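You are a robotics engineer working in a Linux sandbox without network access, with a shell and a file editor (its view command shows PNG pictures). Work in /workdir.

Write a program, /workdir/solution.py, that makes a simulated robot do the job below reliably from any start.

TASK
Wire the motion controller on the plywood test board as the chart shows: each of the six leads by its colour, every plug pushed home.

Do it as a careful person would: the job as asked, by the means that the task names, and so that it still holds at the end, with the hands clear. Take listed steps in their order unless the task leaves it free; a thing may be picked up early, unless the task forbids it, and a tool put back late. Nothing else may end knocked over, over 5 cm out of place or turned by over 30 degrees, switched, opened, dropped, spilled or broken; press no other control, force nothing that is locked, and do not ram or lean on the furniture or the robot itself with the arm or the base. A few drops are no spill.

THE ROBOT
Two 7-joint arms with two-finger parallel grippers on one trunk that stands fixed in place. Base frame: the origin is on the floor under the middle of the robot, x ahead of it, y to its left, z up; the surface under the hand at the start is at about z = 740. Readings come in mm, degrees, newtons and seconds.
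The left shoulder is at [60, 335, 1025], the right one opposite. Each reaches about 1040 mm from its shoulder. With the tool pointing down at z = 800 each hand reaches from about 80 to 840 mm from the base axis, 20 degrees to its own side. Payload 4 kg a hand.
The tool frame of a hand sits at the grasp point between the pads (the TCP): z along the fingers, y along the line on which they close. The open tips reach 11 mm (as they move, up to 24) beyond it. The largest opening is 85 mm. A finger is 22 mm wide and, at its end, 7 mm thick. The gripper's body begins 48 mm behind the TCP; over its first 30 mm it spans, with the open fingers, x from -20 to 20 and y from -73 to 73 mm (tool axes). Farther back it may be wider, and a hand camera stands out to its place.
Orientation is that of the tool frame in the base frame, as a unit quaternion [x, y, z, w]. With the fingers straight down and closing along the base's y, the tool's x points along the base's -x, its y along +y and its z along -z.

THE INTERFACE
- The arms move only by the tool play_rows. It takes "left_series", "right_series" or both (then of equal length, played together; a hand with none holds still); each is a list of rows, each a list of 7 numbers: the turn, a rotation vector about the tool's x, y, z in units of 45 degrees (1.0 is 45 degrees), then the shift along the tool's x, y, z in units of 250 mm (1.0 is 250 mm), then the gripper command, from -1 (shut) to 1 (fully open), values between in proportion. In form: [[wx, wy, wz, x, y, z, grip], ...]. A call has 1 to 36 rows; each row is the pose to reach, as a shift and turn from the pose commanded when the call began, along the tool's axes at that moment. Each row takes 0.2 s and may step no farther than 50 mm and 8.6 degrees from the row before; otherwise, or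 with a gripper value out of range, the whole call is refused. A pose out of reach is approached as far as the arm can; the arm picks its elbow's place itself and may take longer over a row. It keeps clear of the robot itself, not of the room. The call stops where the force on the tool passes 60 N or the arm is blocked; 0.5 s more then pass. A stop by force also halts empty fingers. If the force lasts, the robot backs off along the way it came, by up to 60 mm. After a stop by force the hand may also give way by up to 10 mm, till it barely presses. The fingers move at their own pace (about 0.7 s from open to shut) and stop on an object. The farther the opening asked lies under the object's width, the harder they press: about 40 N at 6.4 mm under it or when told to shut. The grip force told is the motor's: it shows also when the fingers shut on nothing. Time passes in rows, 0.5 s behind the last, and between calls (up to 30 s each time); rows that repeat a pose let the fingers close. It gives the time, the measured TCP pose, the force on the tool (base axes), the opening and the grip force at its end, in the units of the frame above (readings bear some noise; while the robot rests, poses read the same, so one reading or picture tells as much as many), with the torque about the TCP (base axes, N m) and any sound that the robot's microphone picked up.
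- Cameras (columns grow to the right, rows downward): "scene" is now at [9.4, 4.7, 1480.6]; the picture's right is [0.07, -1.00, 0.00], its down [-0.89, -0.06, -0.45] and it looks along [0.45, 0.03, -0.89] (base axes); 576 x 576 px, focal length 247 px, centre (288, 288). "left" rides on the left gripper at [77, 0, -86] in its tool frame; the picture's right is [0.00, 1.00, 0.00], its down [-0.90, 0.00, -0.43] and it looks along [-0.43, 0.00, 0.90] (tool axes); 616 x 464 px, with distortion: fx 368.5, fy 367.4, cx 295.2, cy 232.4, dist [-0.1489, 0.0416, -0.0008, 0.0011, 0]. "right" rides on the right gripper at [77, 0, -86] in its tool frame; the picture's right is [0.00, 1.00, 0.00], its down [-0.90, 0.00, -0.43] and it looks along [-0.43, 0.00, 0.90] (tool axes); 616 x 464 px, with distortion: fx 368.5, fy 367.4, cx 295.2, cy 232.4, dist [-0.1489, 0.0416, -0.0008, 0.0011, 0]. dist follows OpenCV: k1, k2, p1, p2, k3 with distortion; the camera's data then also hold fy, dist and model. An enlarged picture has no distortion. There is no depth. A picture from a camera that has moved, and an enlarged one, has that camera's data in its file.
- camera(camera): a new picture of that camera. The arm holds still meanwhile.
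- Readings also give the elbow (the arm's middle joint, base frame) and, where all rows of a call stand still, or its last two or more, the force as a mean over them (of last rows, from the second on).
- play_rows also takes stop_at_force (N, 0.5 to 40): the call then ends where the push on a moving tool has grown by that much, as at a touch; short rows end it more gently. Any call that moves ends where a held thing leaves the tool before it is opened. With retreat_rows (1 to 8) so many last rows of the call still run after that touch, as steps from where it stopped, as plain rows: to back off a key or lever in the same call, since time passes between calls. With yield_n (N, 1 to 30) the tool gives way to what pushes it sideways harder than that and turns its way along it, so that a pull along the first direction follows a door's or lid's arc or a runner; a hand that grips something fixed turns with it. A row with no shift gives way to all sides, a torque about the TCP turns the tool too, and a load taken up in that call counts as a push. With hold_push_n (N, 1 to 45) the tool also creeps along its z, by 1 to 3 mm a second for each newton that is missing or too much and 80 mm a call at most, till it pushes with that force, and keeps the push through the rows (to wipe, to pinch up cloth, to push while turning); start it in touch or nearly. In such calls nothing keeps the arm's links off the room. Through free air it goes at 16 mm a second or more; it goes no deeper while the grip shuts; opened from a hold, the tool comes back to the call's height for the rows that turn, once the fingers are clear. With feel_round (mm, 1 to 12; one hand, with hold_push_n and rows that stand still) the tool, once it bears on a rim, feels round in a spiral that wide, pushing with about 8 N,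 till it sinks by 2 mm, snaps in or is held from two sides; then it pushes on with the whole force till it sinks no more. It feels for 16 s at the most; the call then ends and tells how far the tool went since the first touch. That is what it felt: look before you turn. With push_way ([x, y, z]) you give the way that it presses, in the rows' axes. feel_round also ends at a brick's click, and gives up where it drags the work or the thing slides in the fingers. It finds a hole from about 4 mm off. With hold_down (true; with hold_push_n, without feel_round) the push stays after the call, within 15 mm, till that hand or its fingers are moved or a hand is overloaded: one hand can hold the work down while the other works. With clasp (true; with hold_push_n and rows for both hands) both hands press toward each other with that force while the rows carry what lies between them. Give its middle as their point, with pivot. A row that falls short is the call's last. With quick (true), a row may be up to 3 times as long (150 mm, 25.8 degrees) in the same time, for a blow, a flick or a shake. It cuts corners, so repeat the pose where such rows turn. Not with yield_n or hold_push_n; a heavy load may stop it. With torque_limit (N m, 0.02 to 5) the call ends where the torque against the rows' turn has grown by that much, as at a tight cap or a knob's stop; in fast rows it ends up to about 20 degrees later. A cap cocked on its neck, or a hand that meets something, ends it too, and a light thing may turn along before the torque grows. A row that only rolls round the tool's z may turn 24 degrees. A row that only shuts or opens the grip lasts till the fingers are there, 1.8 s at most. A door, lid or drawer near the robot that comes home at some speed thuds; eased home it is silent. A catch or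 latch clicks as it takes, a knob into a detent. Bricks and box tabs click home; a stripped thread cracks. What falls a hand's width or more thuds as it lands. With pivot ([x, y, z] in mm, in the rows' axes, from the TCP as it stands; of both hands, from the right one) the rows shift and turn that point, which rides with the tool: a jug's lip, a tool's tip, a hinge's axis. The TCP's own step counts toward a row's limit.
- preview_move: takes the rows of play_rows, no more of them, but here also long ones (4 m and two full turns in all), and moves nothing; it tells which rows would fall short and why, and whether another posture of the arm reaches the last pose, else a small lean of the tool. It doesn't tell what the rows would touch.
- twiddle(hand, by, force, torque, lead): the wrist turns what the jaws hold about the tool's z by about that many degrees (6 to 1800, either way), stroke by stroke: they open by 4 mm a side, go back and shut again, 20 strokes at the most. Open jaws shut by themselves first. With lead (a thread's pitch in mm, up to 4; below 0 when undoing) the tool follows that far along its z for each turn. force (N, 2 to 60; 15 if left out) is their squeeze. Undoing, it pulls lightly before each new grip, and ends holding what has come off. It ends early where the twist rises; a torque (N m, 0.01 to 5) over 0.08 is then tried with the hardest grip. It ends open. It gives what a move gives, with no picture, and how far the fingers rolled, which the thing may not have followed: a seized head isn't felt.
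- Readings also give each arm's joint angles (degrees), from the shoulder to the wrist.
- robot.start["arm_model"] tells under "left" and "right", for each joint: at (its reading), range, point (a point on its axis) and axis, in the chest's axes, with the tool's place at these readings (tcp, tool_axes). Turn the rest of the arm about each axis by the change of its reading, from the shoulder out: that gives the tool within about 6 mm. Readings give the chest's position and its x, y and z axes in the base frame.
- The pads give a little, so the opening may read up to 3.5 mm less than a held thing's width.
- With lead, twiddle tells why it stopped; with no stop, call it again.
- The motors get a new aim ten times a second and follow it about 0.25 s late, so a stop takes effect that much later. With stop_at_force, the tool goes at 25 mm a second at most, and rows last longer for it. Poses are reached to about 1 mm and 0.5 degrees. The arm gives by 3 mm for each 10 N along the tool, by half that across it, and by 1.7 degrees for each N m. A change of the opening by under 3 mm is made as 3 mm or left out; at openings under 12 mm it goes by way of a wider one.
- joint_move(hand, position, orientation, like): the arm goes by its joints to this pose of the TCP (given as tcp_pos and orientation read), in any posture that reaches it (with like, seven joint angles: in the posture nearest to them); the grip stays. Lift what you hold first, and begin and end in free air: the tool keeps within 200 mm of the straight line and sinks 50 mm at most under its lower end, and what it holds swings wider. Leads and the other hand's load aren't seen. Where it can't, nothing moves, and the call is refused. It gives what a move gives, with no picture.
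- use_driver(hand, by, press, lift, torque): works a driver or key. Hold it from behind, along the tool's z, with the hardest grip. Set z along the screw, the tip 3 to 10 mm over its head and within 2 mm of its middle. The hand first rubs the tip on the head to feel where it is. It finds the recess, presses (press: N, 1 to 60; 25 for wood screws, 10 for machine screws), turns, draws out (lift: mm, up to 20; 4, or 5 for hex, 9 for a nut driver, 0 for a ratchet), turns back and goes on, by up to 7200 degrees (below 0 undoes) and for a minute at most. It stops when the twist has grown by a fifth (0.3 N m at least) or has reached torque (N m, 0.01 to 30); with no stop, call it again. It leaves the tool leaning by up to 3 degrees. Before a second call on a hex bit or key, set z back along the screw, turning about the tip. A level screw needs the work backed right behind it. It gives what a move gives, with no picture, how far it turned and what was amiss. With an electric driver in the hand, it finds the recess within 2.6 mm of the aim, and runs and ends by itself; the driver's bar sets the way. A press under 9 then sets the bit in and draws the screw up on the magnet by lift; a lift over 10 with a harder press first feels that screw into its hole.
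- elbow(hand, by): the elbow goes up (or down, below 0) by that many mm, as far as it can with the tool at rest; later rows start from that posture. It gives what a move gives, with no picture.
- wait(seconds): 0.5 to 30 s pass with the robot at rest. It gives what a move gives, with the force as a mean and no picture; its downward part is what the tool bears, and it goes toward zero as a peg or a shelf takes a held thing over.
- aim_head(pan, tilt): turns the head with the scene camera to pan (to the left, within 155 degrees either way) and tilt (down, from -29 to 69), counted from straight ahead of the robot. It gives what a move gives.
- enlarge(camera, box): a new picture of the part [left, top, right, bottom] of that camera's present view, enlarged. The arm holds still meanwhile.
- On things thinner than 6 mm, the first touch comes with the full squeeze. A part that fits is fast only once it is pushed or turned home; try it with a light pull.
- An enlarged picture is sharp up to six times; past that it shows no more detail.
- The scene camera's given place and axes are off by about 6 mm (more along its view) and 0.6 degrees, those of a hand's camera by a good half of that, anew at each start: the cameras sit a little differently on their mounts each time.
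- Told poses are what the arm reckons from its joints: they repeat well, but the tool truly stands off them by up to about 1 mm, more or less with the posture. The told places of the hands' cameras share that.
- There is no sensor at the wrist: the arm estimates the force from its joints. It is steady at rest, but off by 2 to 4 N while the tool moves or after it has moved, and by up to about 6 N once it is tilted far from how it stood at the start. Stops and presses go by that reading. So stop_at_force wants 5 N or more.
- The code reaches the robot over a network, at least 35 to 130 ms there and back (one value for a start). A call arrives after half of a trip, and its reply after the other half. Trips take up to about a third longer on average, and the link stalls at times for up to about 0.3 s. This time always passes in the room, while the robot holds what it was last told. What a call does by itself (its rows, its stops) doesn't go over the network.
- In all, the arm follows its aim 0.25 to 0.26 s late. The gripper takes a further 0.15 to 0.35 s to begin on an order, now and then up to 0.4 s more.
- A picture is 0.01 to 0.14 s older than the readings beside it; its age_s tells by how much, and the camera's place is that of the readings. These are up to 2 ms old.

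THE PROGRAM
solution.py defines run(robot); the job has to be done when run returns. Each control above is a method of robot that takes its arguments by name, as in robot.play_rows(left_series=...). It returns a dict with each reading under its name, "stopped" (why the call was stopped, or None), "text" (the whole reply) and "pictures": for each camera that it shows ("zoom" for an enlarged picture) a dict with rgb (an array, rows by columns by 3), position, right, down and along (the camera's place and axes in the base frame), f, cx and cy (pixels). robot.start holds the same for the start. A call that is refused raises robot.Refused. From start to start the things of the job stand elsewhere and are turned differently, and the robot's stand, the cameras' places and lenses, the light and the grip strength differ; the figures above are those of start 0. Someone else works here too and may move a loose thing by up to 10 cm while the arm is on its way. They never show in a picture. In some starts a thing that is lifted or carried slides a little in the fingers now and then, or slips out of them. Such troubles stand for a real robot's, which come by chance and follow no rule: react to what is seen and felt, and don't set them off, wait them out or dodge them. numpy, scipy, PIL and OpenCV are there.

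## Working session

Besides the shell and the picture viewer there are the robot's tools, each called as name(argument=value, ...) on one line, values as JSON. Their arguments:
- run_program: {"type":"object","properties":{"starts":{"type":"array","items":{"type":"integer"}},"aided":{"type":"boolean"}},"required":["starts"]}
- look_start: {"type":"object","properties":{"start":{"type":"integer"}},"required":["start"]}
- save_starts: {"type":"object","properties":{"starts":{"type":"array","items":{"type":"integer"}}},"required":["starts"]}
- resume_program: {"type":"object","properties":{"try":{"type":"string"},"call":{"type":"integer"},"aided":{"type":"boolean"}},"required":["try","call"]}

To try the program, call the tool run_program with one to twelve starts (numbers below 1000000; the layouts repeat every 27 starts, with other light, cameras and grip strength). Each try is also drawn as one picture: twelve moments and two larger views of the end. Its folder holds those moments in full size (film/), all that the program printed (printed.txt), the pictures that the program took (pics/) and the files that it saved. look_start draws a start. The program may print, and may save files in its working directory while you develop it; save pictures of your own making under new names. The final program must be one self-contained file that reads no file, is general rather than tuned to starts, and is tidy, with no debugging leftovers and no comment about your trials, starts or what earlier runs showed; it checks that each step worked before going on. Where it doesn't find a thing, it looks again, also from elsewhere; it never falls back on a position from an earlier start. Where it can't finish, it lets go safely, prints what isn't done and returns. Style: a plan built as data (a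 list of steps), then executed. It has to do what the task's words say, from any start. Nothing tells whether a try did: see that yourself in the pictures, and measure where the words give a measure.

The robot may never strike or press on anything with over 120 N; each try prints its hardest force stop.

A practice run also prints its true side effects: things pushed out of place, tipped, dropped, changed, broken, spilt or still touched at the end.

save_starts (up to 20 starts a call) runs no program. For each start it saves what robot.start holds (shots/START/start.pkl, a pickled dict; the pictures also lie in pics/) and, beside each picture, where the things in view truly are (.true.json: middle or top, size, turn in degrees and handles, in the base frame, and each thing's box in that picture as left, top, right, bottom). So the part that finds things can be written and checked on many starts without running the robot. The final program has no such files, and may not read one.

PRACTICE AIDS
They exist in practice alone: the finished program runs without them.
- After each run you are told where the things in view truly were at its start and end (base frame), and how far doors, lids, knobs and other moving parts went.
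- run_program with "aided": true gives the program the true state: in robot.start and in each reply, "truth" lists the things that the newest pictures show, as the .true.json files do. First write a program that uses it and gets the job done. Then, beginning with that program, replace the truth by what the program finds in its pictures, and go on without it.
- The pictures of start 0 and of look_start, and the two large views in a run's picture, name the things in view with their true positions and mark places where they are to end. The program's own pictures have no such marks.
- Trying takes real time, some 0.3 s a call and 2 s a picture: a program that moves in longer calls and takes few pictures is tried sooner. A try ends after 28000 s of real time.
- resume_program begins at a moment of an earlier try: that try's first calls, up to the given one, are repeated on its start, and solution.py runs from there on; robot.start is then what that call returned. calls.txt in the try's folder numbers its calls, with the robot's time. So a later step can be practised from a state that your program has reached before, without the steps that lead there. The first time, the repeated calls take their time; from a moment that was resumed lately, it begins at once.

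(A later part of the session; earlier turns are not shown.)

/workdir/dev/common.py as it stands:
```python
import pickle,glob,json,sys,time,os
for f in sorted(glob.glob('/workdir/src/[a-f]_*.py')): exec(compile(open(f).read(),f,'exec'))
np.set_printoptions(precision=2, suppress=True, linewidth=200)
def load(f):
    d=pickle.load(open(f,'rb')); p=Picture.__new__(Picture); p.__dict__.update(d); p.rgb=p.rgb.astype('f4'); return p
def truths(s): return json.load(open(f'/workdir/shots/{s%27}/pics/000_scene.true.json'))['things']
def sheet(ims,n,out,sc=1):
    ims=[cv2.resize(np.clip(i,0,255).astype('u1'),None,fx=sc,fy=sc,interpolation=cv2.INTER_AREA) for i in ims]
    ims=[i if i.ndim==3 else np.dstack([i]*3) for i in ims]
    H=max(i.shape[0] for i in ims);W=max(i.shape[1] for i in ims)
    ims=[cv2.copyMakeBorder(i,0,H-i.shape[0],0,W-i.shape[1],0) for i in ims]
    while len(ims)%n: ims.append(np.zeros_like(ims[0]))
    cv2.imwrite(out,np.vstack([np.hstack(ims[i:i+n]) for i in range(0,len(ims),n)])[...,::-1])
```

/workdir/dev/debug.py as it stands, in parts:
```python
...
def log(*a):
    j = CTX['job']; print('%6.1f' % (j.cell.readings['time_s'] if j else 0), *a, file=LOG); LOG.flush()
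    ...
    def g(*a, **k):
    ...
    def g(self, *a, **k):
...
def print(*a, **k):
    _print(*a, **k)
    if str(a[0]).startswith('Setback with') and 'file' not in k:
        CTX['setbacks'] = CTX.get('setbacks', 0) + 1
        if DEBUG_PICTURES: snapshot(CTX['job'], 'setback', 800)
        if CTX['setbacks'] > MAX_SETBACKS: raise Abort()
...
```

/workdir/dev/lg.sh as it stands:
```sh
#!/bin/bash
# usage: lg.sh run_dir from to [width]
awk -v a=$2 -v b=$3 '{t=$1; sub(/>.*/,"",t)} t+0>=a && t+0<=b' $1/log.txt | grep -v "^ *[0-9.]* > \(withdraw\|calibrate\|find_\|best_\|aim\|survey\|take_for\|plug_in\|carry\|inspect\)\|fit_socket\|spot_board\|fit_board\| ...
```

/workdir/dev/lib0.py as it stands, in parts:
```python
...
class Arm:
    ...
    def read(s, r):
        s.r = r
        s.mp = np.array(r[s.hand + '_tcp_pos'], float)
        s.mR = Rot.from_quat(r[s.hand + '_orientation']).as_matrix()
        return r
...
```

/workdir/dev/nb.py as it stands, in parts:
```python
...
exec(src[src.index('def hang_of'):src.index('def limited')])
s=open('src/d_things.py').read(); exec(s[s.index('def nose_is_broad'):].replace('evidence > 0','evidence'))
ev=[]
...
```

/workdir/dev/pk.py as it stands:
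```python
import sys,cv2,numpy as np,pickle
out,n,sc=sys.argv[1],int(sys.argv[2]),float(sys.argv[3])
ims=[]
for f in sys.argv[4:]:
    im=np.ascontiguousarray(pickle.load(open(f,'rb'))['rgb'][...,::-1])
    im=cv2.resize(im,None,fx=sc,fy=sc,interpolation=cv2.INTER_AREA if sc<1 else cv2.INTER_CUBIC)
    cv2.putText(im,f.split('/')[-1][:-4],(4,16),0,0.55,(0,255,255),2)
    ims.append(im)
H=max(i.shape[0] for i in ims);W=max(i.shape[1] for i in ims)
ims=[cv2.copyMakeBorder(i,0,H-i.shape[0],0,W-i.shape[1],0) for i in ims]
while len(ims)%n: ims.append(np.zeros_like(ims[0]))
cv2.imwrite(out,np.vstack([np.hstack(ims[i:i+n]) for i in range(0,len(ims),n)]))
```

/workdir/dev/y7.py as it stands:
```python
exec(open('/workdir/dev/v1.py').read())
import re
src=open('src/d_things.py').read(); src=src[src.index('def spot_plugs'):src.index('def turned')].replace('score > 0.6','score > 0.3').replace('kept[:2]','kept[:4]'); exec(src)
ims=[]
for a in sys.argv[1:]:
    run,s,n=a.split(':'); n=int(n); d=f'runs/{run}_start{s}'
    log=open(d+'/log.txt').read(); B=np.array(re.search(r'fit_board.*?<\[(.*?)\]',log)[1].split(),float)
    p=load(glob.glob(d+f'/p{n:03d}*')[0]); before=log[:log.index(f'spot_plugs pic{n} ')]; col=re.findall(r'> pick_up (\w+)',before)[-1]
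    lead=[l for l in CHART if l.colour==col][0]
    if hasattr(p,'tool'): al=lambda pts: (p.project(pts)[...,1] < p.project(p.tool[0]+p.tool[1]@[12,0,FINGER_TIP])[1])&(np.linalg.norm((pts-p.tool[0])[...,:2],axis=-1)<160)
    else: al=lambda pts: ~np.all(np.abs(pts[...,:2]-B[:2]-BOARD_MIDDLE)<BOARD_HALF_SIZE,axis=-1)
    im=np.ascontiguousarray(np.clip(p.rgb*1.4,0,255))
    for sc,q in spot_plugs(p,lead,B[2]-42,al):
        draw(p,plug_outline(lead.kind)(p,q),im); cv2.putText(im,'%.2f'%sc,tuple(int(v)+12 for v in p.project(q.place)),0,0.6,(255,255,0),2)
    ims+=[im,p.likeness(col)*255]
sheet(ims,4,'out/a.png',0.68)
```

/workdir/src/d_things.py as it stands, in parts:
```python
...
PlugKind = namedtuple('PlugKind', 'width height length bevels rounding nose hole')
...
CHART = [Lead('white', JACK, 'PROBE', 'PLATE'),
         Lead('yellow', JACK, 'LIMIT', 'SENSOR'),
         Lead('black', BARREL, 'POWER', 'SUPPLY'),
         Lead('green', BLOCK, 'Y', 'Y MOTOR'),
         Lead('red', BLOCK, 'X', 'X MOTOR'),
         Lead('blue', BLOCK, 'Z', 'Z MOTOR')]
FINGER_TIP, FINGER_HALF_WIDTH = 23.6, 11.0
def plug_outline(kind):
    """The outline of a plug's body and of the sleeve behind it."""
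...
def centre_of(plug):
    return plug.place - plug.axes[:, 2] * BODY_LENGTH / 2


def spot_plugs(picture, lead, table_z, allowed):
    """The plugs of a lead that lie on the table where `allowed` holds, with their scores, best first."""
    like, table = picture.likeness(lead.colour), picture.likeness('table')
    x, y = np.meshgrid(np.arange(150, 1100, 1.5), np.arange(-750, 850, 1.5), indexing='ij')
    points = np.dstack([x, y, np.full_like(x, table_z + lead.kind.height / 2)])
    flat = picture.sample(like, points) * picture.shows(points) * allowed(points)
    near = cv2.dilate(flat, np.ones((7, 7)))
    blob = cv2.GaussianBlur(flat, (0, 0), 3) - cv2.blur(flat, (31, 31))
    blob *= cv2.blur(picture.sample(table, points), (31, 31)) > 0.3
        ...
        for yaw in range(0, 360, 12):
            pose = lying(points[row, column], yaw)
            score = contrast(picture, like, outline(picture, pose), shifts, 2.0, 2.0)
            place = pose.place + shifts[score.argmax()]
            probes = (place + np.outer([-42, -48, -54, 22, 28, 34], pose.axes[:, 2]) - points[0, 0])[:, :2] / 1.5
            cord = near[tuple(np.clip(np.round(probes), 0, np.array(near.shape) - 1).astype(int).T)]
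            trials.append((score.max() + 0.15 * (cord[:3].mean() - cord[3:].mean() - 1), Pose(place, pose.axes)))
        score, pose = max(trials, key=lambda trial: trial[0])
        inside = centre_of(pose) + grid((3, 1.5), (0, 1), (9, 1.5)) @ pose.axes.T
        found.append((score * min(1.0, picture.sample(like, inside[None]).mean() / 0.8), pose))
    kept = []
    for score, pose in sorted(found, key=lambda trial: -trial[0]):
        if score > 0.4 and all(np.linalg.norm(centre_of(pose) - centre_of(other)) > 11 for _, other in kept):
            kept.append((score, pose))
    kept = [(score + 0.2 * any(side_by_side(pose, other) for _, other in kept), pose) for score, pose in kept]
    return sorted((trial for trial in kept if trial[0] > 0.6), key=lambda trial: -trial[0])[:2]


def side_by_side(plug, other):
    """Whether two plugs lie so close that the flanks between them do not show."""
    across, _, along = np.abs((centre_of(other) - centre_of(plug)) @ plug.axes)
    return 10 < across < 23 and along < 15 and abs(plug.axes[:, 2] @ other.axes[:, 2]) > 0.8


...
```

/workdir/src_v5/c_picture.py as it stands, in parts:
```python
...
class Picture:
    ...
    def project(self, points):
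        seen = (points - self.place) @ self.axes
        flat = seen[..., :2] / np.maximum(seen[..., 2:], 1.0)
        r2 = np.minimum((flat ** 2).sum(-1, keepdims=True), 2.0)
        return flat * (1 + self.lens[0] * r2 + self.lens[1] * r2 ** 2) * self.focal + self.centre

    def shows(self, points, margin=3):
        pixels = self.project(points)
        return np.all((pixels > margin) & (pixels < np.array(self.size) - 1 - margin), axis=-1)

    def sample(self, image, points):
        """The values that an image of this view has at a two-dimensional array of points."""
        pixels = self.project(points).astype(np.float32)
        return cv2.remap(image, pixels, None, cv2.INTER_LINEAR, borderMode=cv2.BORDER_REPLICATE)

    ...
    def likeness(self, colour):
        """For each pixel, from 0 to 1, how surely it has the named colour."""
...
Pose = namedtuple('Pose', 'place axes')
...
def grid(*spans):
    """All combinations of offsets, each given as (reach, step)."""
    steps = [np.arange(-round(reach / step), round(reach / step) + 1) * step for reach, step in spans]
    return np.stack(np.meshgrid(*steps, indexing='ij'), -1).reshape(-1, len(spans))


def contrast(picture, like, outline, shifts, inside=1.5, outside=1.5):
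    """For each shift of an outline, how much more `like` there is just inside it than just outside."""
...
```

```bash
cd /workdir; dev/lg.sh runs/021_start10 0 3000 170 | grep -v "INHAND\|spot_plugs\|SNAP\|> close_in\|> easiest\|> feel\|> gather\|push 20\|< hand_over" | sed 's/ F\[[^]]*\]//g; s/ | l .*//' | awk '$1>60 && $1<1000' | head -120
```

```text
 61.7 < feel_down 2.50
 71.6 TEST DROP right [ 411. -82. 1169.]
 73.4 ! play_rows {} ['heard: thud']
 74.8 SETBACK in pick_up test drop
 80.6 > pick_up white
 91.3 < feel_down 2.50
 96.6 > take_low right left white
 126.9 spot_hanging [17, 18] q 0.99 d [ 6.7 -7.5 6.1] tilt [-12. 2.3] 12 yaw 86 ERR [ 0.1 -3.1 -0.2] yaw -92.0 tilt 12
 131.2 fit_plug [19, 20] q 0.94 d [-0.2 1.3 0.5] tilt [-11.3 2.3] 12 yaw 89 ERR [-0.1 -1.9 0.4] yaw -92.0 tilt 12
 134.1 < close_in False
 134.1 > take_high right left white
 159.7 spot_hanging [23, 24, 25] q 0.98 d [-0.1 5.4 2.9] tilt [-11.4 2.1] 12 yaw 166 ERR [0.3 1.5 1.6] yaw -92.0 tilt 12
 167.5 fit_plug [26, 27, 28] q 0.93 d [ 0.3 -0.4 -0.1] tilt [-12. 2.2] 12 yaw 84 ERR [0.6 1.2 1.6] yaw -92.0 tilt 12
 167.5 < easiest_turn [<[ 411.2 -115. 872.1] z[ -2. -12. -56.]> 0]
 172.4 < close_in False
 188.6 spot_hanging [31, 32, 33] q 0.99 d [-0.7 -0.5 -0.2] tilt [-11.5 2.2] 12 yaw 6 ERR [-0.3 1.7 1.5] yaw -92.0 tilt 12
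 196.1 fit_plug [34, 35, 36] q 0.90 d [0.2 0.1 0.1] tilt [-11.8 2.5] 12 yaw 85 ERR [-0.1 1.8 1.6] yaw -92.0 tilt 12
 196.1 < easiest_turn [<[ 410.5 -120.4 869.2] z[ -2. -12. -56.]> 0]
 200.8 < close_in False
 223.9 spot_hanging [41, 42, 43] q 0.99 d [-0.5 -0.4 -0.1] tilt [-12.1 2. ] 12 yaw 91 ERR [-0.1 1.8 1.6] yaw -92.0 tilt 12
 231.5 fit_plug [44, 45, 46] q 0.82 d [ 0. -0.5 -0.3] tilt [-12.2 2.2] 12 yaw 85 ERR [-0.1 1.3 1.3] yaw -92.0 tilt 12
 231.5 < easiest_turn [<[ 410.5 -121. 868.9] z[ -2. -12. -56.]> 0]
 236.2 < close_in False
 252.3 spot_hanging [49, 50, 51] q 0.99 d [-0.6 -0.4 -0.5] tilt [-11.7 2.1] 12 yaw 91 ERR [-0.2 1.7 1.3] yaw -92.0 tilt 12
 259.7 fit_plug [52, 53, 54] q 0.86 d [ 0.3 -0.4 0.3] tilt [-12.1 2.3] 12 yaw 85 ERR [0.1 1.4 1.6] yaw -92.0 tilt 12
 259.7 < easiest_turn [<[ 410.7 -120.8 869.1] z[ -2. -12. -56.]> 0]
 264.3 < close_in False
 280.6 spot_hanging [57, 58, 59] q 0.99 d [-0.5 -0.3 -0.1] tilt [-11.6 2. ] 12 yaw 164 ERR [-0.1 1.9 1.6] yaw -92.0 tilt 12
 288.2 fit_plug [60, 61, 62] q 0.90 d [-0. -0.4 -0.2] tilt [-11.9 2.2] 12 yaw 85 ERR [-0.1 1.6 1.4] yaw -92.0 tilt 12
 288.2 < easiest_turn [<[ 410.5 -120.7 868.9] z[ -2. -12. -56.]> 0]
 292.9 < close_in False
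 294.5 > put_down right
 325.0 > pick_up white
 333.6 < feel_down 2.50
 339.7 TEST HIGH
 339.7 > take_high left right white
 375.5 spot_hanging [72, 73, 74] q 0.86 d [ 3.7 -0.9 8.7] tilt [7.2 2.2] 8 yaw -99 ERR [ 1.1 -0.3 0.5] yaw 96.0 tilt 8
 383.0 fit_plug [75, 76, 77] q 0.90 d [-0.6 0.3 0.1] tilt [7.3 2.6] 8 yaw 7 ERR [ 0.6 -0. 0.7] yaw 96.0 tilt 8
 383.0 < easiest_turn [<[414.1 119.3 878.1] z[ -3. 7. -57.]> 0]
 387.7 < close_in False
 403.8 spot_hanging [80, 81, 82] q 0.88 d [0.5 2.2 0.2] tilt [7.3 2.6] 8 yaw 8 ERR [ 1. -0.2 0.1] yaw 96.0 tilt 9
 411.0 fit_plug [83, 84, 85] q 0.78 d [-0.5 -0.1 0.3] tilt [8.1 2.6] 9 yaw 10 ERR [ 0.6 -0.4 0.3] yaw 96.0 tilt 9
 411.0 < easiest_turn [<[411.1 122.1 869.8] z[ -3. 8. -57.]> 0]
 415.9 < close_in False
 432.2 spot_hanging [88, 89, 90] q 0.89 d [0.8 1.9 0.2] tilt [6.9 2. ] 7 yaw -66 ERR [ 1.2 -0.4 0.1] yaw 96.0 tilt 9
 439.9 fit_plug [91, 92, 93] q 0.92 d [-0.4 0.4 0.2] tilt [8. 2.4] 8 yaw 9 ERR [ 0.9 -0.3 0.2] yaw 96.0 tilt 9
 439.9 < easiest_turn [<[411.4 122.2 869.6] z[ -2. 8. -57.]> 0]
 444.7 < close_in False
 460.8 spot_hanging [96, 97, 98] q 0.90 d [0.8 1.9 0.2] tilt [7.2 2.1] 7 yaw -68 ERR [ 1.2 -0.4 0.1] yaw 96.0 tilt 9
 468.7 fit_plug [99, 100, 101] q 0.88 d [-0.4 0.3 0.3] tilt [8. 2.4] 8 yaw 9 ERR [ 0.8 -0.2 0.4] yaw 96.0 tilt 9
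 468.7 < easiest_turn [<[411.4 122.3 869.8] z[ -2. 8. -57.]> 0]
 473.6 < close_in False
 489.7 spot_hanging [104, 105, 106] q 0.91 d [0.4 1.6 0.4] tilt [7.6 2.5] 8 yaw -169 ERR [ 0.9 -0.8 0.3] yaw 96.0 tilt 9
 497.4 fit_plug [107, 108, 109] q 0.90 d [-0.1 0.3 0.1] tilt [8.1 2.3] 8 yaw -171 ERR [ 0.7 -0.6 0.3] yaw 96.0 tilt 9
 497.4 < easiest_turn [<[411.3 121.9 869.8] z[ -2. 8. -57.]> 0]
 502.2 < close_in False
 503.8 > put_down left
 530.6 > pick_up white
 539.1 < feel_down 2.50
 544.4 > take_low left right white
 568.1 spot_hanging [117, 118] q 0.97 d [ 1. -0.6 11.3] tilt [7.9 1.5] 8 yaw -128 ERR [ 0.3 -0.9 0.2] yaw 90.0 tilt 8
 572.7 fit_plug [119, 120] q 0.88 d [-0.1 -0. 0.6] tilt [7.8 1.6] 8 yaw 176 ERR [ 0.2 -0.9 0.8] yaw 90.0 tilt 8
 579.4 < close_in True
 579.4 > hand_over left right
 594.1 > take_low right left white
 605.5 spot_hanging [126, 127] q 0.98 d [ 2.8 -6.1 -4.2] tilt [-0.9 1. ] 1 yaw 99 ERR [-0. -2.7 -0.2] yaw -82.0 tilt 2
 609.4 fit_plug [128, 129] q 0.88 d [0.7 1.1 0.5] tilt [-1.2 0.5] 1 yaw 101 ERR [ 0.6 -1.6 0.3] yaw -82.0 tilt 2
 614.3 < close_in True
 672.1 > pick_up yellow
 684.2 < feel_down 2.50
 689.6 TEST HIGH
 689.6 > take_high left right yellow
 722.5 spot_hanging [146, 147, 148] q 0.95 d [-2.8 5.3 -3. ] tilt [2.2 1. ] 2 yaw -22 ERR [ 1.4 -0.1 -0.1] yaw -100.0 tilt 3
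 730.0 fit_plug [149, 150, 151] q 0.74 d [-0.7 0.6 -0. ] tilt [3.4 1.5] 4 yaw -11 ERR [ 0.8 0.3 -0.1] yaw -100.0 tilt 3
 730.0 < easiest_turn [<[407.5 125.9 866.2] z[ -1. 3. -57.]> 0]
 736.8 < close_in True
 741.8 > hand_over left right
 751.5 ! play_rows {} ['heard: thud, thud', 'stopped in row 19 (left hand): the held thing left the tool; the commanded pose is now the measured one']
 751.5 SETBACK in hand_over stopped in row 19 (left hand): the held thing left the tool; the commanded pose is now the measured one
 759.1 > pick_up yellow
 759.1 > take_low right left yellow
 835.7 spot_hanging [174, 175] q 0.81 d [-34. -77.7 8.1] tilt [-22.7 -6.6] 24 yaw 92 ERR [-2.1 2.7 1.2] yaw 105.0 tilt 21
 862.7 spot_hanging [181, 182] q 0.77 d [-0.1 -0.8 -0.8] tilt [-20. -8.1] 22 yaw 118 ERR [ 0.4 -1. 0.4] yaw 105.0 tilt 21
 862.7 > take_high right left yellow
 890.5 spot_hanging [184, 185, 186] q 0.97 d [ 16.6 -4.4 -17.3] tilt [ -6.6 -20.1] 21 yaw 75 ERR [-0. 0.8 2. ] yaw 157.0 tilt 21
 898.0 fit_plug [187, 188, 189] q 0.94 d [ 0.3 -0.2 -0.4] tilt [ -6.2 -20.1] 21 yaw 159 ERR [0.3 0.6 1.5] yaw 157.0 tilt 21
 898.0 < easiest_turn [<[ 428. -124.5 851.6] z[ 20. -6. -53.]> 0]
 905.2 < close_in True
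 951.4 TEST DROP right [550. 103. 841.]
 954.5 SETBACK in aim test drop
 954.5 > take_out left yellow
 971.3 > unplug left
 974.6 ! play_rows {} ['heard: pop']
 980.9 > pick_up yellow
```

```bash
cd /workdir; cat > dev/ci.py <<'EOF'
exec(open('/workdir/dev/common.py').read())
import re
# close_in pictures: contrast at the best shift with several measures
rows=[]
for d in sorted(glob.glob('runs/021_*')):
    for f in sorted(glob.glob(d+'/p*_[lr]*.pkl')):
        p=load(f)
        if not p.tag.startswith('close_in'): continue
        n=int(f.split('/p')[-1][:3]); col=p.tag.split()[-1]; hand=p.tag.split()[1]
        fs=[g for g in sorted(glob.glob(d+'/f*_plug.pkl')) if int(g.split('/f')[-1][:3])<n]
        r=pickle.load(open(fs[-1],'rb')); plug=Pose(*r['result']); kind=PlugKind(*r['kind'])
        o=plug_outline(kind)(p,plug); sh=grid((20,0.5),(20,0.5))@p.axes[:,:2].T
        s=contrast(p,p.likeness(col),o,sh,1,1); b=s.argmax()
        pts=o.points+sh[:,None]; lg=np.log(p.rgb+5)
        e=np.concatenate([np.minimum(np.linalg.norm(p.sample(lg,q-0.5*o.outward)-p.sample(lg,q+0.5*o.outward),axis=2)/0.25,1).mean(1) for q in np.array_split(pts,3)])
        print(d[-7:],n,hand,col,'like %.2f'%s[b],(sh[b]@p.axes)[:2],'edge %.2f'%e.max(),(sh[e.argmax()]@p.axes)[:2])
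EOF
python3 dev/ci.py; python3 dev/pk.py /tmp/a.png 4 0.6 runs/021_start10/p02[12]* runs/021_start10/p029* runs/021_start10/p078*
```

```text
start10 21 left white like 0.30 [ 9.  18.5] edge 0.91 [0.5 0.5]
start10 29 left white like 0.30 [11. -9.] edge 0.88 [-0.5 -1. ]
start10 30 left white like 0.94 [-3.  0.] edge 0.67 [-2.5  0. ]
start10 31 left white like 0.93 [-2.5  0.5] edge 0.67 [-2.5  0. ]
start10 32 left white like 0.92 [ 0.5 -0. ] edge 1.00 [ 0.5 -0. ]
start10 33 left white like 0.97 [ 3.5 -0.5] edge 0.90 [ 3.5 -0.5]
start10 34 left white like 1.00 [ 0.5 -0. ] edge 0.97 [0. 0.]
start10 35 left white like 0.99 [0. 0.] edge 0.73 [ 0.5 -0. ]
start10 36 left white like 1.00 [0.5 0.5] edge 0.93 [ 0.5 -0. ]
start10 37 left white like 0.22 [-7.  -9.5] edge 0.70 [ 0. -1.]
start10 38 left white like 0.96 [-0.  1.] edge 0.67 [-0.   0.5]
start10 39 left white like 0.96 [0. 1.] edge 0.67 [0.  0.5]
start10 40 left white like 0.96 [-0.  1.] edge 0.68 [-0.   0.5]
start10 41 left white like 0.96 [-0.  1.] edge 0.67 [-0.   0.5]
start10 42 left white like 0.85 [0. 0.] edge 1.00 [0. 0.]
start10 43 left white like 0.94 [0. 0.] edge 0.90 [0. 0.]
start10 44 left white like 1.00 [ 0.5 -0.5] edge 1.00 [ 0.5 -0. ]
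start10 45 left white like 1.00 [ 0.5 -0.5] edge 1.00 [0. 0.]
start10 46 left white like 1.00 [-0.5  0.5] edge 0.95 [0.  0.5]
start10 47 left white like 0.26 [11. -9.] edge 0.76 [-0.5 -0.5]
start10 48 left white like 0.96 [-0.   0.5] edge 0.68 [-0.   0.5]
start10 49 left white like 0.97 [-0.   0.5] edge 0.67 [-0.   0.5]
start10 50 left white like 0.88 [ 0.  -0.5] edge 1.00 [ 0.  -0.5]
start10 51 left white like 0.96 [-0.5  0. ] edge 0.88 [-0.5  0. ]
start10 52 left white like 1.00 [ 0.5 -0. ] edge 0.99 [0.5 0.5]
start10 53 left white like 1.00 [ 0.5 -0. ] edge 1.00 [0.5 0.5]
start10 54 left white like 1.00 [0.5 1.5] edge 0.95 [-0.  1.]
start10 55 left white like 0.29 [11.  -9.5] edge 0.88 [-0.5 -1. ]
start10 56 left white like 0.96 [0.  0.5] edge 0.67 [0.  0.5]
start10 57 left white like 0.96 [0.  0.5] edge 0.66 [0. 0.]
start10 58 left white like 0.87 [-0.5  0. ] edge 0.99 [-0.5 -0.5]
start10 59 left white like 0.96 [-0.5 -0. ] edge 0.87 [-0.5 -0. ]
start10 60 left white like 1.00 [0.5 0. ] edge 1.00 [0. 0.]
start10 61 left white like 0.98 [ 0.  -0.5] edge 0.92 [-0.   0.5]
start10 62 left white like 1.00 [-0.   0.5] edge 0.92 [0. 0.]
start10 63 left white like 0.28 [-11.5  -8.5] edge 0.89 [-0.  -0.5]
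start10 78 right white like 0.20 [-11.   -3.5] edge 0.91 [-0.5  0.5]
start10 79 right white like 0.73 [ 3. -7.] edge 0.83 [ 3. -7.]
start10 80 right white like 0.71 [ 3. -7.] edge 0.84 [ 3. -7.]
start10 81 right white like 0.68 [ 1.5 -6.5] edge 0.82 [ 2. -6.]
start10 82 right white like 0.55 [-0.5 -6. ] edge 0.95 [ 0.  -5.5]
start10 83 right white like 0.62 [0.5 1. ] edge 1.00 [ 0.5 -0. ]
start10 84 right white like 0.68 [-0.  1.] edge 1.00 [0.5 0.5]
start10 85 right white like 0.55 [-0.5 -0. ] edge 0.98 [0. 0.]
start10 86 right white like 0.21 [-11.   -1.5] edge 0.95 [-1.   0.5]
start10 87 right white like 0.72 [-0.5  0.5] edge 0.83 [-0.5 -0. ]
start10 88 right white like 0.72 [-0.5 -0. ] edge 0.83 [-0.5 -0. ]
start10 89 right white like 0.61 [-1.   0.5] edge 0.88 [-0.5 -0. ]
start10 90 right white like 0.53 [-1. -1.] edge 0.96 [-0.5 -0. ]
start10 91 right white like 0.60 [-0.   0.5] edge 0.97 [ 0.5 -0. ]
start10 92 right white like 0.74 [ 0.5 -0. ] edge 0.70 [0. 0.]
start10 93 right white like 0.56 [-0.5 -0.5] edge 0.97 [0. 0.]
start10 94 right white like 0.21 [12. 12.] edge 0.89 [0. 0.]
start10 95 right white like 0.71 [-0.5  0. ] edge 0.83 [-0.5  0. ]
start10 96 right white like 0.70 [-0.5  0. ] edge 0.85 [-0.5  0. ]
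start10 97 right white like 0.64 [-0.5 -0. ] edge 0.85 [-0.  -0.5]
start10 98 right white like 0.54 [-0.5  0. ] edge 0.97 [0. 0.]
start10 99 right white like 0.58 [-0.  1.] edge 0.98 [-0.   0.5]
start10 100 right white like 0.73 [ 0.5 -0. ] edge 0.69 [-0.   0.5]
start10 101 right white like 0.55 [1.  0.5] edge 0.98 [-0.   0.5]
start10 102 right white like 0.23 [-11.    8.5] edge 0.89 [-0.5  0.5]
start10 103 right white like 0.71 [-0.5  0. ] edge 0.84 [-0.5 -0.5]
start10 104 right white like 0.71 [-0.5 -0. ] edge 0.85 [-0.5 -0.5]
start10 105 right white like 0.64 [-0.5 -0. ] edge 0.84 [0. 0.]
start10 106 right white like 0.57 [-0.  -0.5] edge 0.94 [0.5 0. ]
start10 107 right white like 0.58 [-0.5  1. ] edge 1.00 [0.  0.5]
start10 108 right white like 0.68 [-0.5  0. ] edge 1.00 [0. 0.]
start10 109 right white like 0.57 [-0.5  0. ] edge 0.99 [0. 0.]
start10 110 right white like 0.25 [-8.5 19. ] edge 0.84 [-0.5 -0. ]
start10 121 right white like 0.68 [0. 3.] edge 0.92 [-0.5  2. ]
start10 122 right white like 0.60 [-0.5  4.5] edge 0.87 [-0.5  3. ]
start10 130 left white like 0.67 [0.5 0. ] edge 1.00 [0. 0.]
start10 152 right yellow like 1.00 [-0.5  0.5] edge 1.00 [-0.5 -0. ]
start10 190 left yellow like 0.99 [-0.5 -0.5] edge 0.99 [-0.5 -0.5]
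start10 217 right black like 0.92 [-0.5 -0.5] edge 1.00 [0. 0.]
start10 227 left black like 0.61 [-0.5 -0.5] edge 1.00 [-0.5 -1. ]
start10 249 right green like 1.00 [-0.5 -0. ] edge 1.00 [-0.5  0.5]
start10 257 left green like 1.00 [ 0.  -0.5] edge 1.00 [-0.5 -0.5]
start10 282 left red like 1.00 [-0. -1.] edge 1.00 [-0. -1.]
start10 294 right red like 1.00 [0. 0.] edge 1.00 [0. 0.]
start10 319 left blue like 0.96 [ 0. -1.] edge 1.00 [ 0.  -0.5]
start10 336 right blue like 0.90 [-0.   0.5] edge 1.00 [-0.   0.5]
start14 15 left white like 0.42 [-0.5  0. ] edge 0.85 [ 0. -1.]
start14 23 right white like 0.62 [0.  1.5] edge 0.97 [0.  0.5]
start14 56 right yellow like 1.00 [-0.5 -0. ] edge 1.00 [-0.5 -0.5]
start14 73 left yellow like 0.98 [ 0. -1.] edge 1.00 [-0.5 -1. ]
start14 93 right black like 0.91 [0. 1.] edge 1.00 [0.  0.5]
start14 101 left black like 0.96 [-0.5 -0. ] edge 1.00 [-0.5 -1. ]
start14 118 right black like 0.62 [-0.5 -0.5] edge 0.99 [ 0.  -0.5]
start26 17 left white like 0.50 [ 1.5 -1. ] edge 0.79 [ 1.5 -1. ]
start26 25 right white like 0.83 [1.5 1. ] edge 0.97 [0.5 1. ]
start26 37 right white like 0.74 [-0.  1.] edge 0.96 [0.5 1. ]
start26 66 right yellow like 0.98 [ 2. -0.] edge 1.00 [ 1.5 -0. ]
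start26 90 left yellow like 0.73 [-0.5  0.5] edge 1.00 [-0.5 -0. ]
start26 107 right yellow like 0.99 [ 1.5 -0.5] edge 1.00 [ 1. -1.]
start26 127 right yellow like 0.97 [-0.   1.5] edge 1.00 [-0.   1.5]
_start9 13 left white like 0.97 [-1. -0.] edge 0.99 [-0.5 -0. ]
_start9 30 right white like 0.35 [ 1.  -0.5] edge 0.95 [-0.  -0.5]
_start9 68 left white like 0.17 [  6.5 -20. ] edge 0.80 [-0.5  1.5]
_start9 69 left white like 0.91 [ 0.5 -1.5] edge 0.72 [ 0.5 -2. ]
_start9 70 left white like 0.91 [ 0.5 -1.5] edge 0.71 [ 0.5 -2. ]
_start9 71 left white like 0.88 [-1. -1.] edge 0.97 [-1.  -1.5]
_start9 72 left white like 0.91 [-1.5 -1. ] edge 0.98 [-2.  -0.5]
_start9 73 left white like 1.00 [1.  0.5] edge 1.00 [0.5 0.5]
_start9 74 left white like 1.00 [0. 0.] edge 0.99 [0. 0.]
_start9 75 left white like 0.99 [0.5 0. ] edge 0.98 [-0.  -0.5]
_start9 76 left white like 0.19 [  6.5 -20. ] edge 0.87 [-0.5  1.5]
_start9 77 left white like 0.94 [0. 0.] edge 0.70 [ 0.  -0.5]
_start9 78 left white like 0.93 [0. 0.] edge 0.72 [ 0.  -0.5]
_start9 79 left white like 0.92 [-0.5 -0.5] edge 0.97 [-0.5 -0.5]
_start9 80 left white like 0.95 [0.5 0. ] edge 0.99 [0. 0.]
_start9 81 left white like 0.98 [1. 1.] edge 0.99 [0.5 0.5]
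_start9 82 left white like 1.00 [0. 0.] edge 1.00 [0. 0.]
_start9 83 left white like 0.99 [0.5 0.5] edge 0.97 [ 0.5 -0.5]
_start9 84 left white like 0.19 [  6.5 -19.5] edge 0.82 [-0.5  1.5]
_start9 85 left white like 0.93 [-0.5  1.5] edge 0.70 [-0.5  1. ]
_start9 86 left white like 0.93 [-0.5  1.5] edge 0.71 [-0.5  1. ]
_start9 87 left white like 0.95 [-0.   1.5] edge 0.98 [-0.   1.5]
_start9 88 left white like 0.92 [0.5 1.5] edge 0.98 [0.5 1.5]
_start9 89 left white like 1.00 [1. 0.] edge 0.99 [0.5 0.5]
_start9 90 left white like 1.00 [ 0.  -0.5] edge 1.00 [ 0.  -0.5]
_start9 91 left white like 0.99 [0.5 0.5] edge 0.98 [ 0.5 -0. ]
_start9 92 left white like 0.20 [  6.5 -20. ] edge 0.84 [-0.5  1.5]
_start9 115 right yellow like 1.00 [0. 0.] edge 1.00 [-0.5 -0. ]
_start9 132 left yellow like 1.00 [-1.   0.5] edge 1.00 [-1. -0.]
_start9 155 right black like 0.92 [-0.5  1. ] edge 0.99 [0. 0.]
_start9 163 left black like 1.00 [-0.  1.] edge 1.00 [-0.5  0. ]
_start9 196 right green like 1.00 [ 0.5 -0.5] edge 0.99 [ 1.  -0.5]
```

View /tmp/a.png

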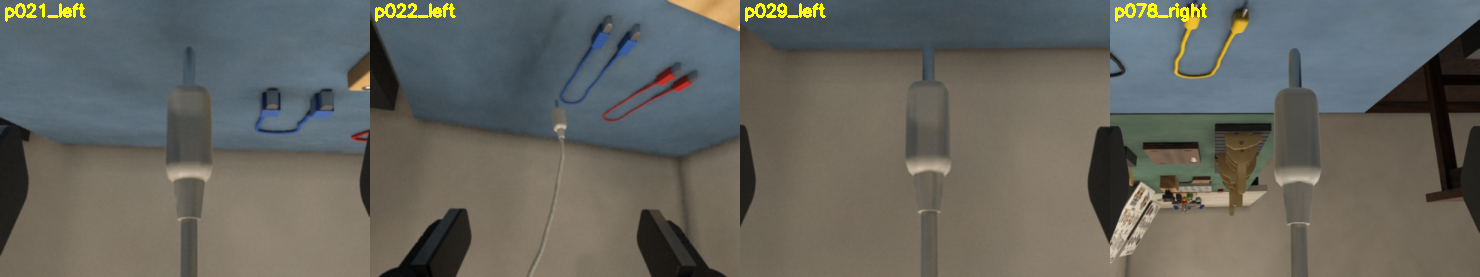

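```bash
cd /workdir; python3 dev/y7.py 021:9:96 021:9:95
```

```text
(no output)
```

View /workdir/out/a.png

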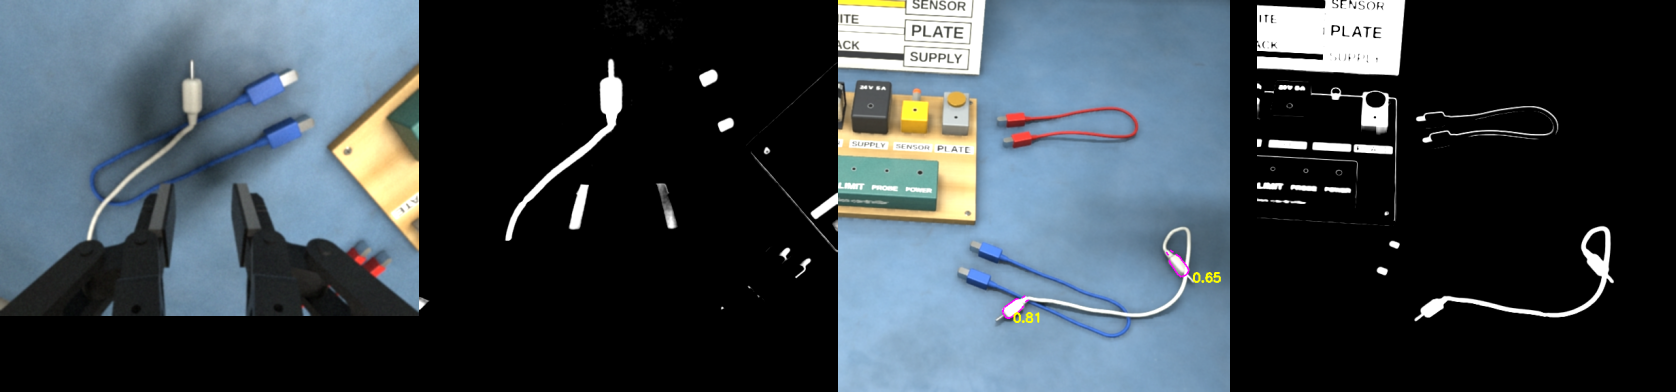

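```bash
cd /workdir; cat > /tmp/t.py <<'EOF'
exec(open('/workdir/dev/common.py').read())
p=load('runs/021_start9/p096_right.pkl'); lead=CHART[0]
like,table=p.likeness('white'),p.likeness('table')
x, y = np.meshgrid(np.arange(150, 1100, 1.5), np.arange(-750, 850, 1.5), indexing='ij')
points = np.dstack([x, y, np.full_like(x, 746.5)])
flat=p.sample(like,points)*p.shows(points)
blob = cv2.GaussianBlur(flat, (0, 0), 3) - cv2.blur(flat, (31, 31))
t=cv2.blur(p.sample(table, points), (31, 31))
r,c=np.unravel_index(blob.argmax(),blob.shape); print(points[r,c],blob[r,c],t[r,c])
print(spot_plugs(p,lead,740,lambda q:np.ones(q.shape[:2])))
print(p.table_colour, np.log(p.rgb[140,240]+3), np.log(p.rgb[140,330]+3), np.log(p.rgb[60,100]+3))
sheet([p.rgb*1.4,table*255],2,'out/a.png',0.8)
EOF
python3 /tmp/t.py
```

```text
[631.5 -34.5 746.5] 0.67407954 0.093093984
[(np.float64(0.8885390162467957), Pose(place=array([ 453.5 , -216.76,  746.5 ]), axes=array([[ 0.87,  0.  ,  0.5 ],
       [ 0.5 ,  0.  , -0.87],
       [-0.  ,  1.  ,  0.  ]]))), (np.float64(0.6137883892806713), Pose(place=array([ 433.  , -179.24,  746.5 ]), axes=array([[-0.87,  0.  , -0.5 ],
       [-0.5 ,  0.  ,  0.87],
       [ 0.  ,  1.  ,  0.  ]])))]
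[4.29 4.51 4.64] [3.89 4.09 4.2 ] [4.04 4.2  4.36] [4.47 4.67 4.8 ]
```

View /workdir/out/a.png

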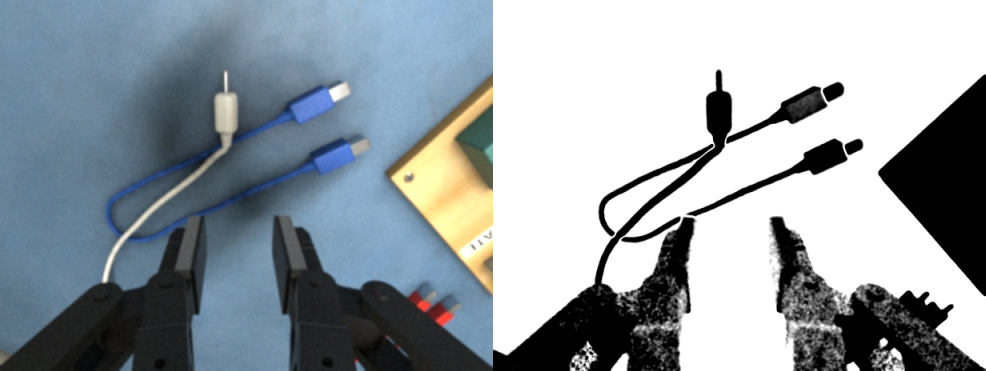

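```bash
cd /workdir; cat > /tmp/t.py <<'EOF'
exec(open('/workdir/dev/common.py').read())
p=load('runs/021_start9/p096_right.pkl'); lead=CHART[0]
print([ (t['centre'],t.get('yaw'),t.get('tilt')) for t in p.truth if 'white' in t['name']])
src=open('src/d_things.py').read(); src=src[src.index('def spot_plugs'):src.index('def side_by')].replace("        inside =","        print(points[row,column],blob[row,column],score,centre_of(pose),pose.axes[:,2])\n        inside ="); exec(src)
al=lambda pts: (p.project(pts)[...,1] < p.project(p.tool[0]+p.tool[1]@[12,0,FINGER_TIP])[1])&(np.linalg.norm((pts-p.tool[0])[...,:2],axis=-1)<160)
print(spot_plugs(p,lead,740,al))
EOF
python3 /tmp/t.py
```

```text
[([437.0, -242.0, 757.0], None, None), ([467.0, -298.0, 747.0], 121.0, 90), ([395.0, -95.0, 750.0], -141.0, 94)]
[396.  -97.5 746.5] 0.0 0.53987944 [396.  -96.  746.5] [-0.67  0.74  0.  ]
[441.  -39.  746.5] 0.0 0.44789892 [448.5 -40.5 746.5] [-0.98  0.21  0.  ]
[ 405.  -106.5  746.5] 0.0 0.53065866 [ 405.  -108.   746.5] [-0.31  0.95  0.  ]
[480.  -52.5 746.5] 0.0 0.36510357 [472.5 -49.5 746.5] [ 0.91 -0.41  0.  ]
[ 403.5 -178.5  746.5] 0.0 0.49711525 [ 406.5 -178.5  746.5] [-0.1  -0.99  0.  ]
[390.  -87.  746.5] 0.0 0.45691207 [394.5 -94.5 746.5] [-0.5   0.87  0.  ]
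[ 408.  -154.5  746.5] 0.0 0.5041044 [ 409.5 -160.5  746.5] [-0.1  -0.99  0.  ]
[ 406.5 -166.5  746.5] 0.0 0.5038847 [ 408.  -169.5  746.5] [-0.1  -0.99  0.  ]
[]
```

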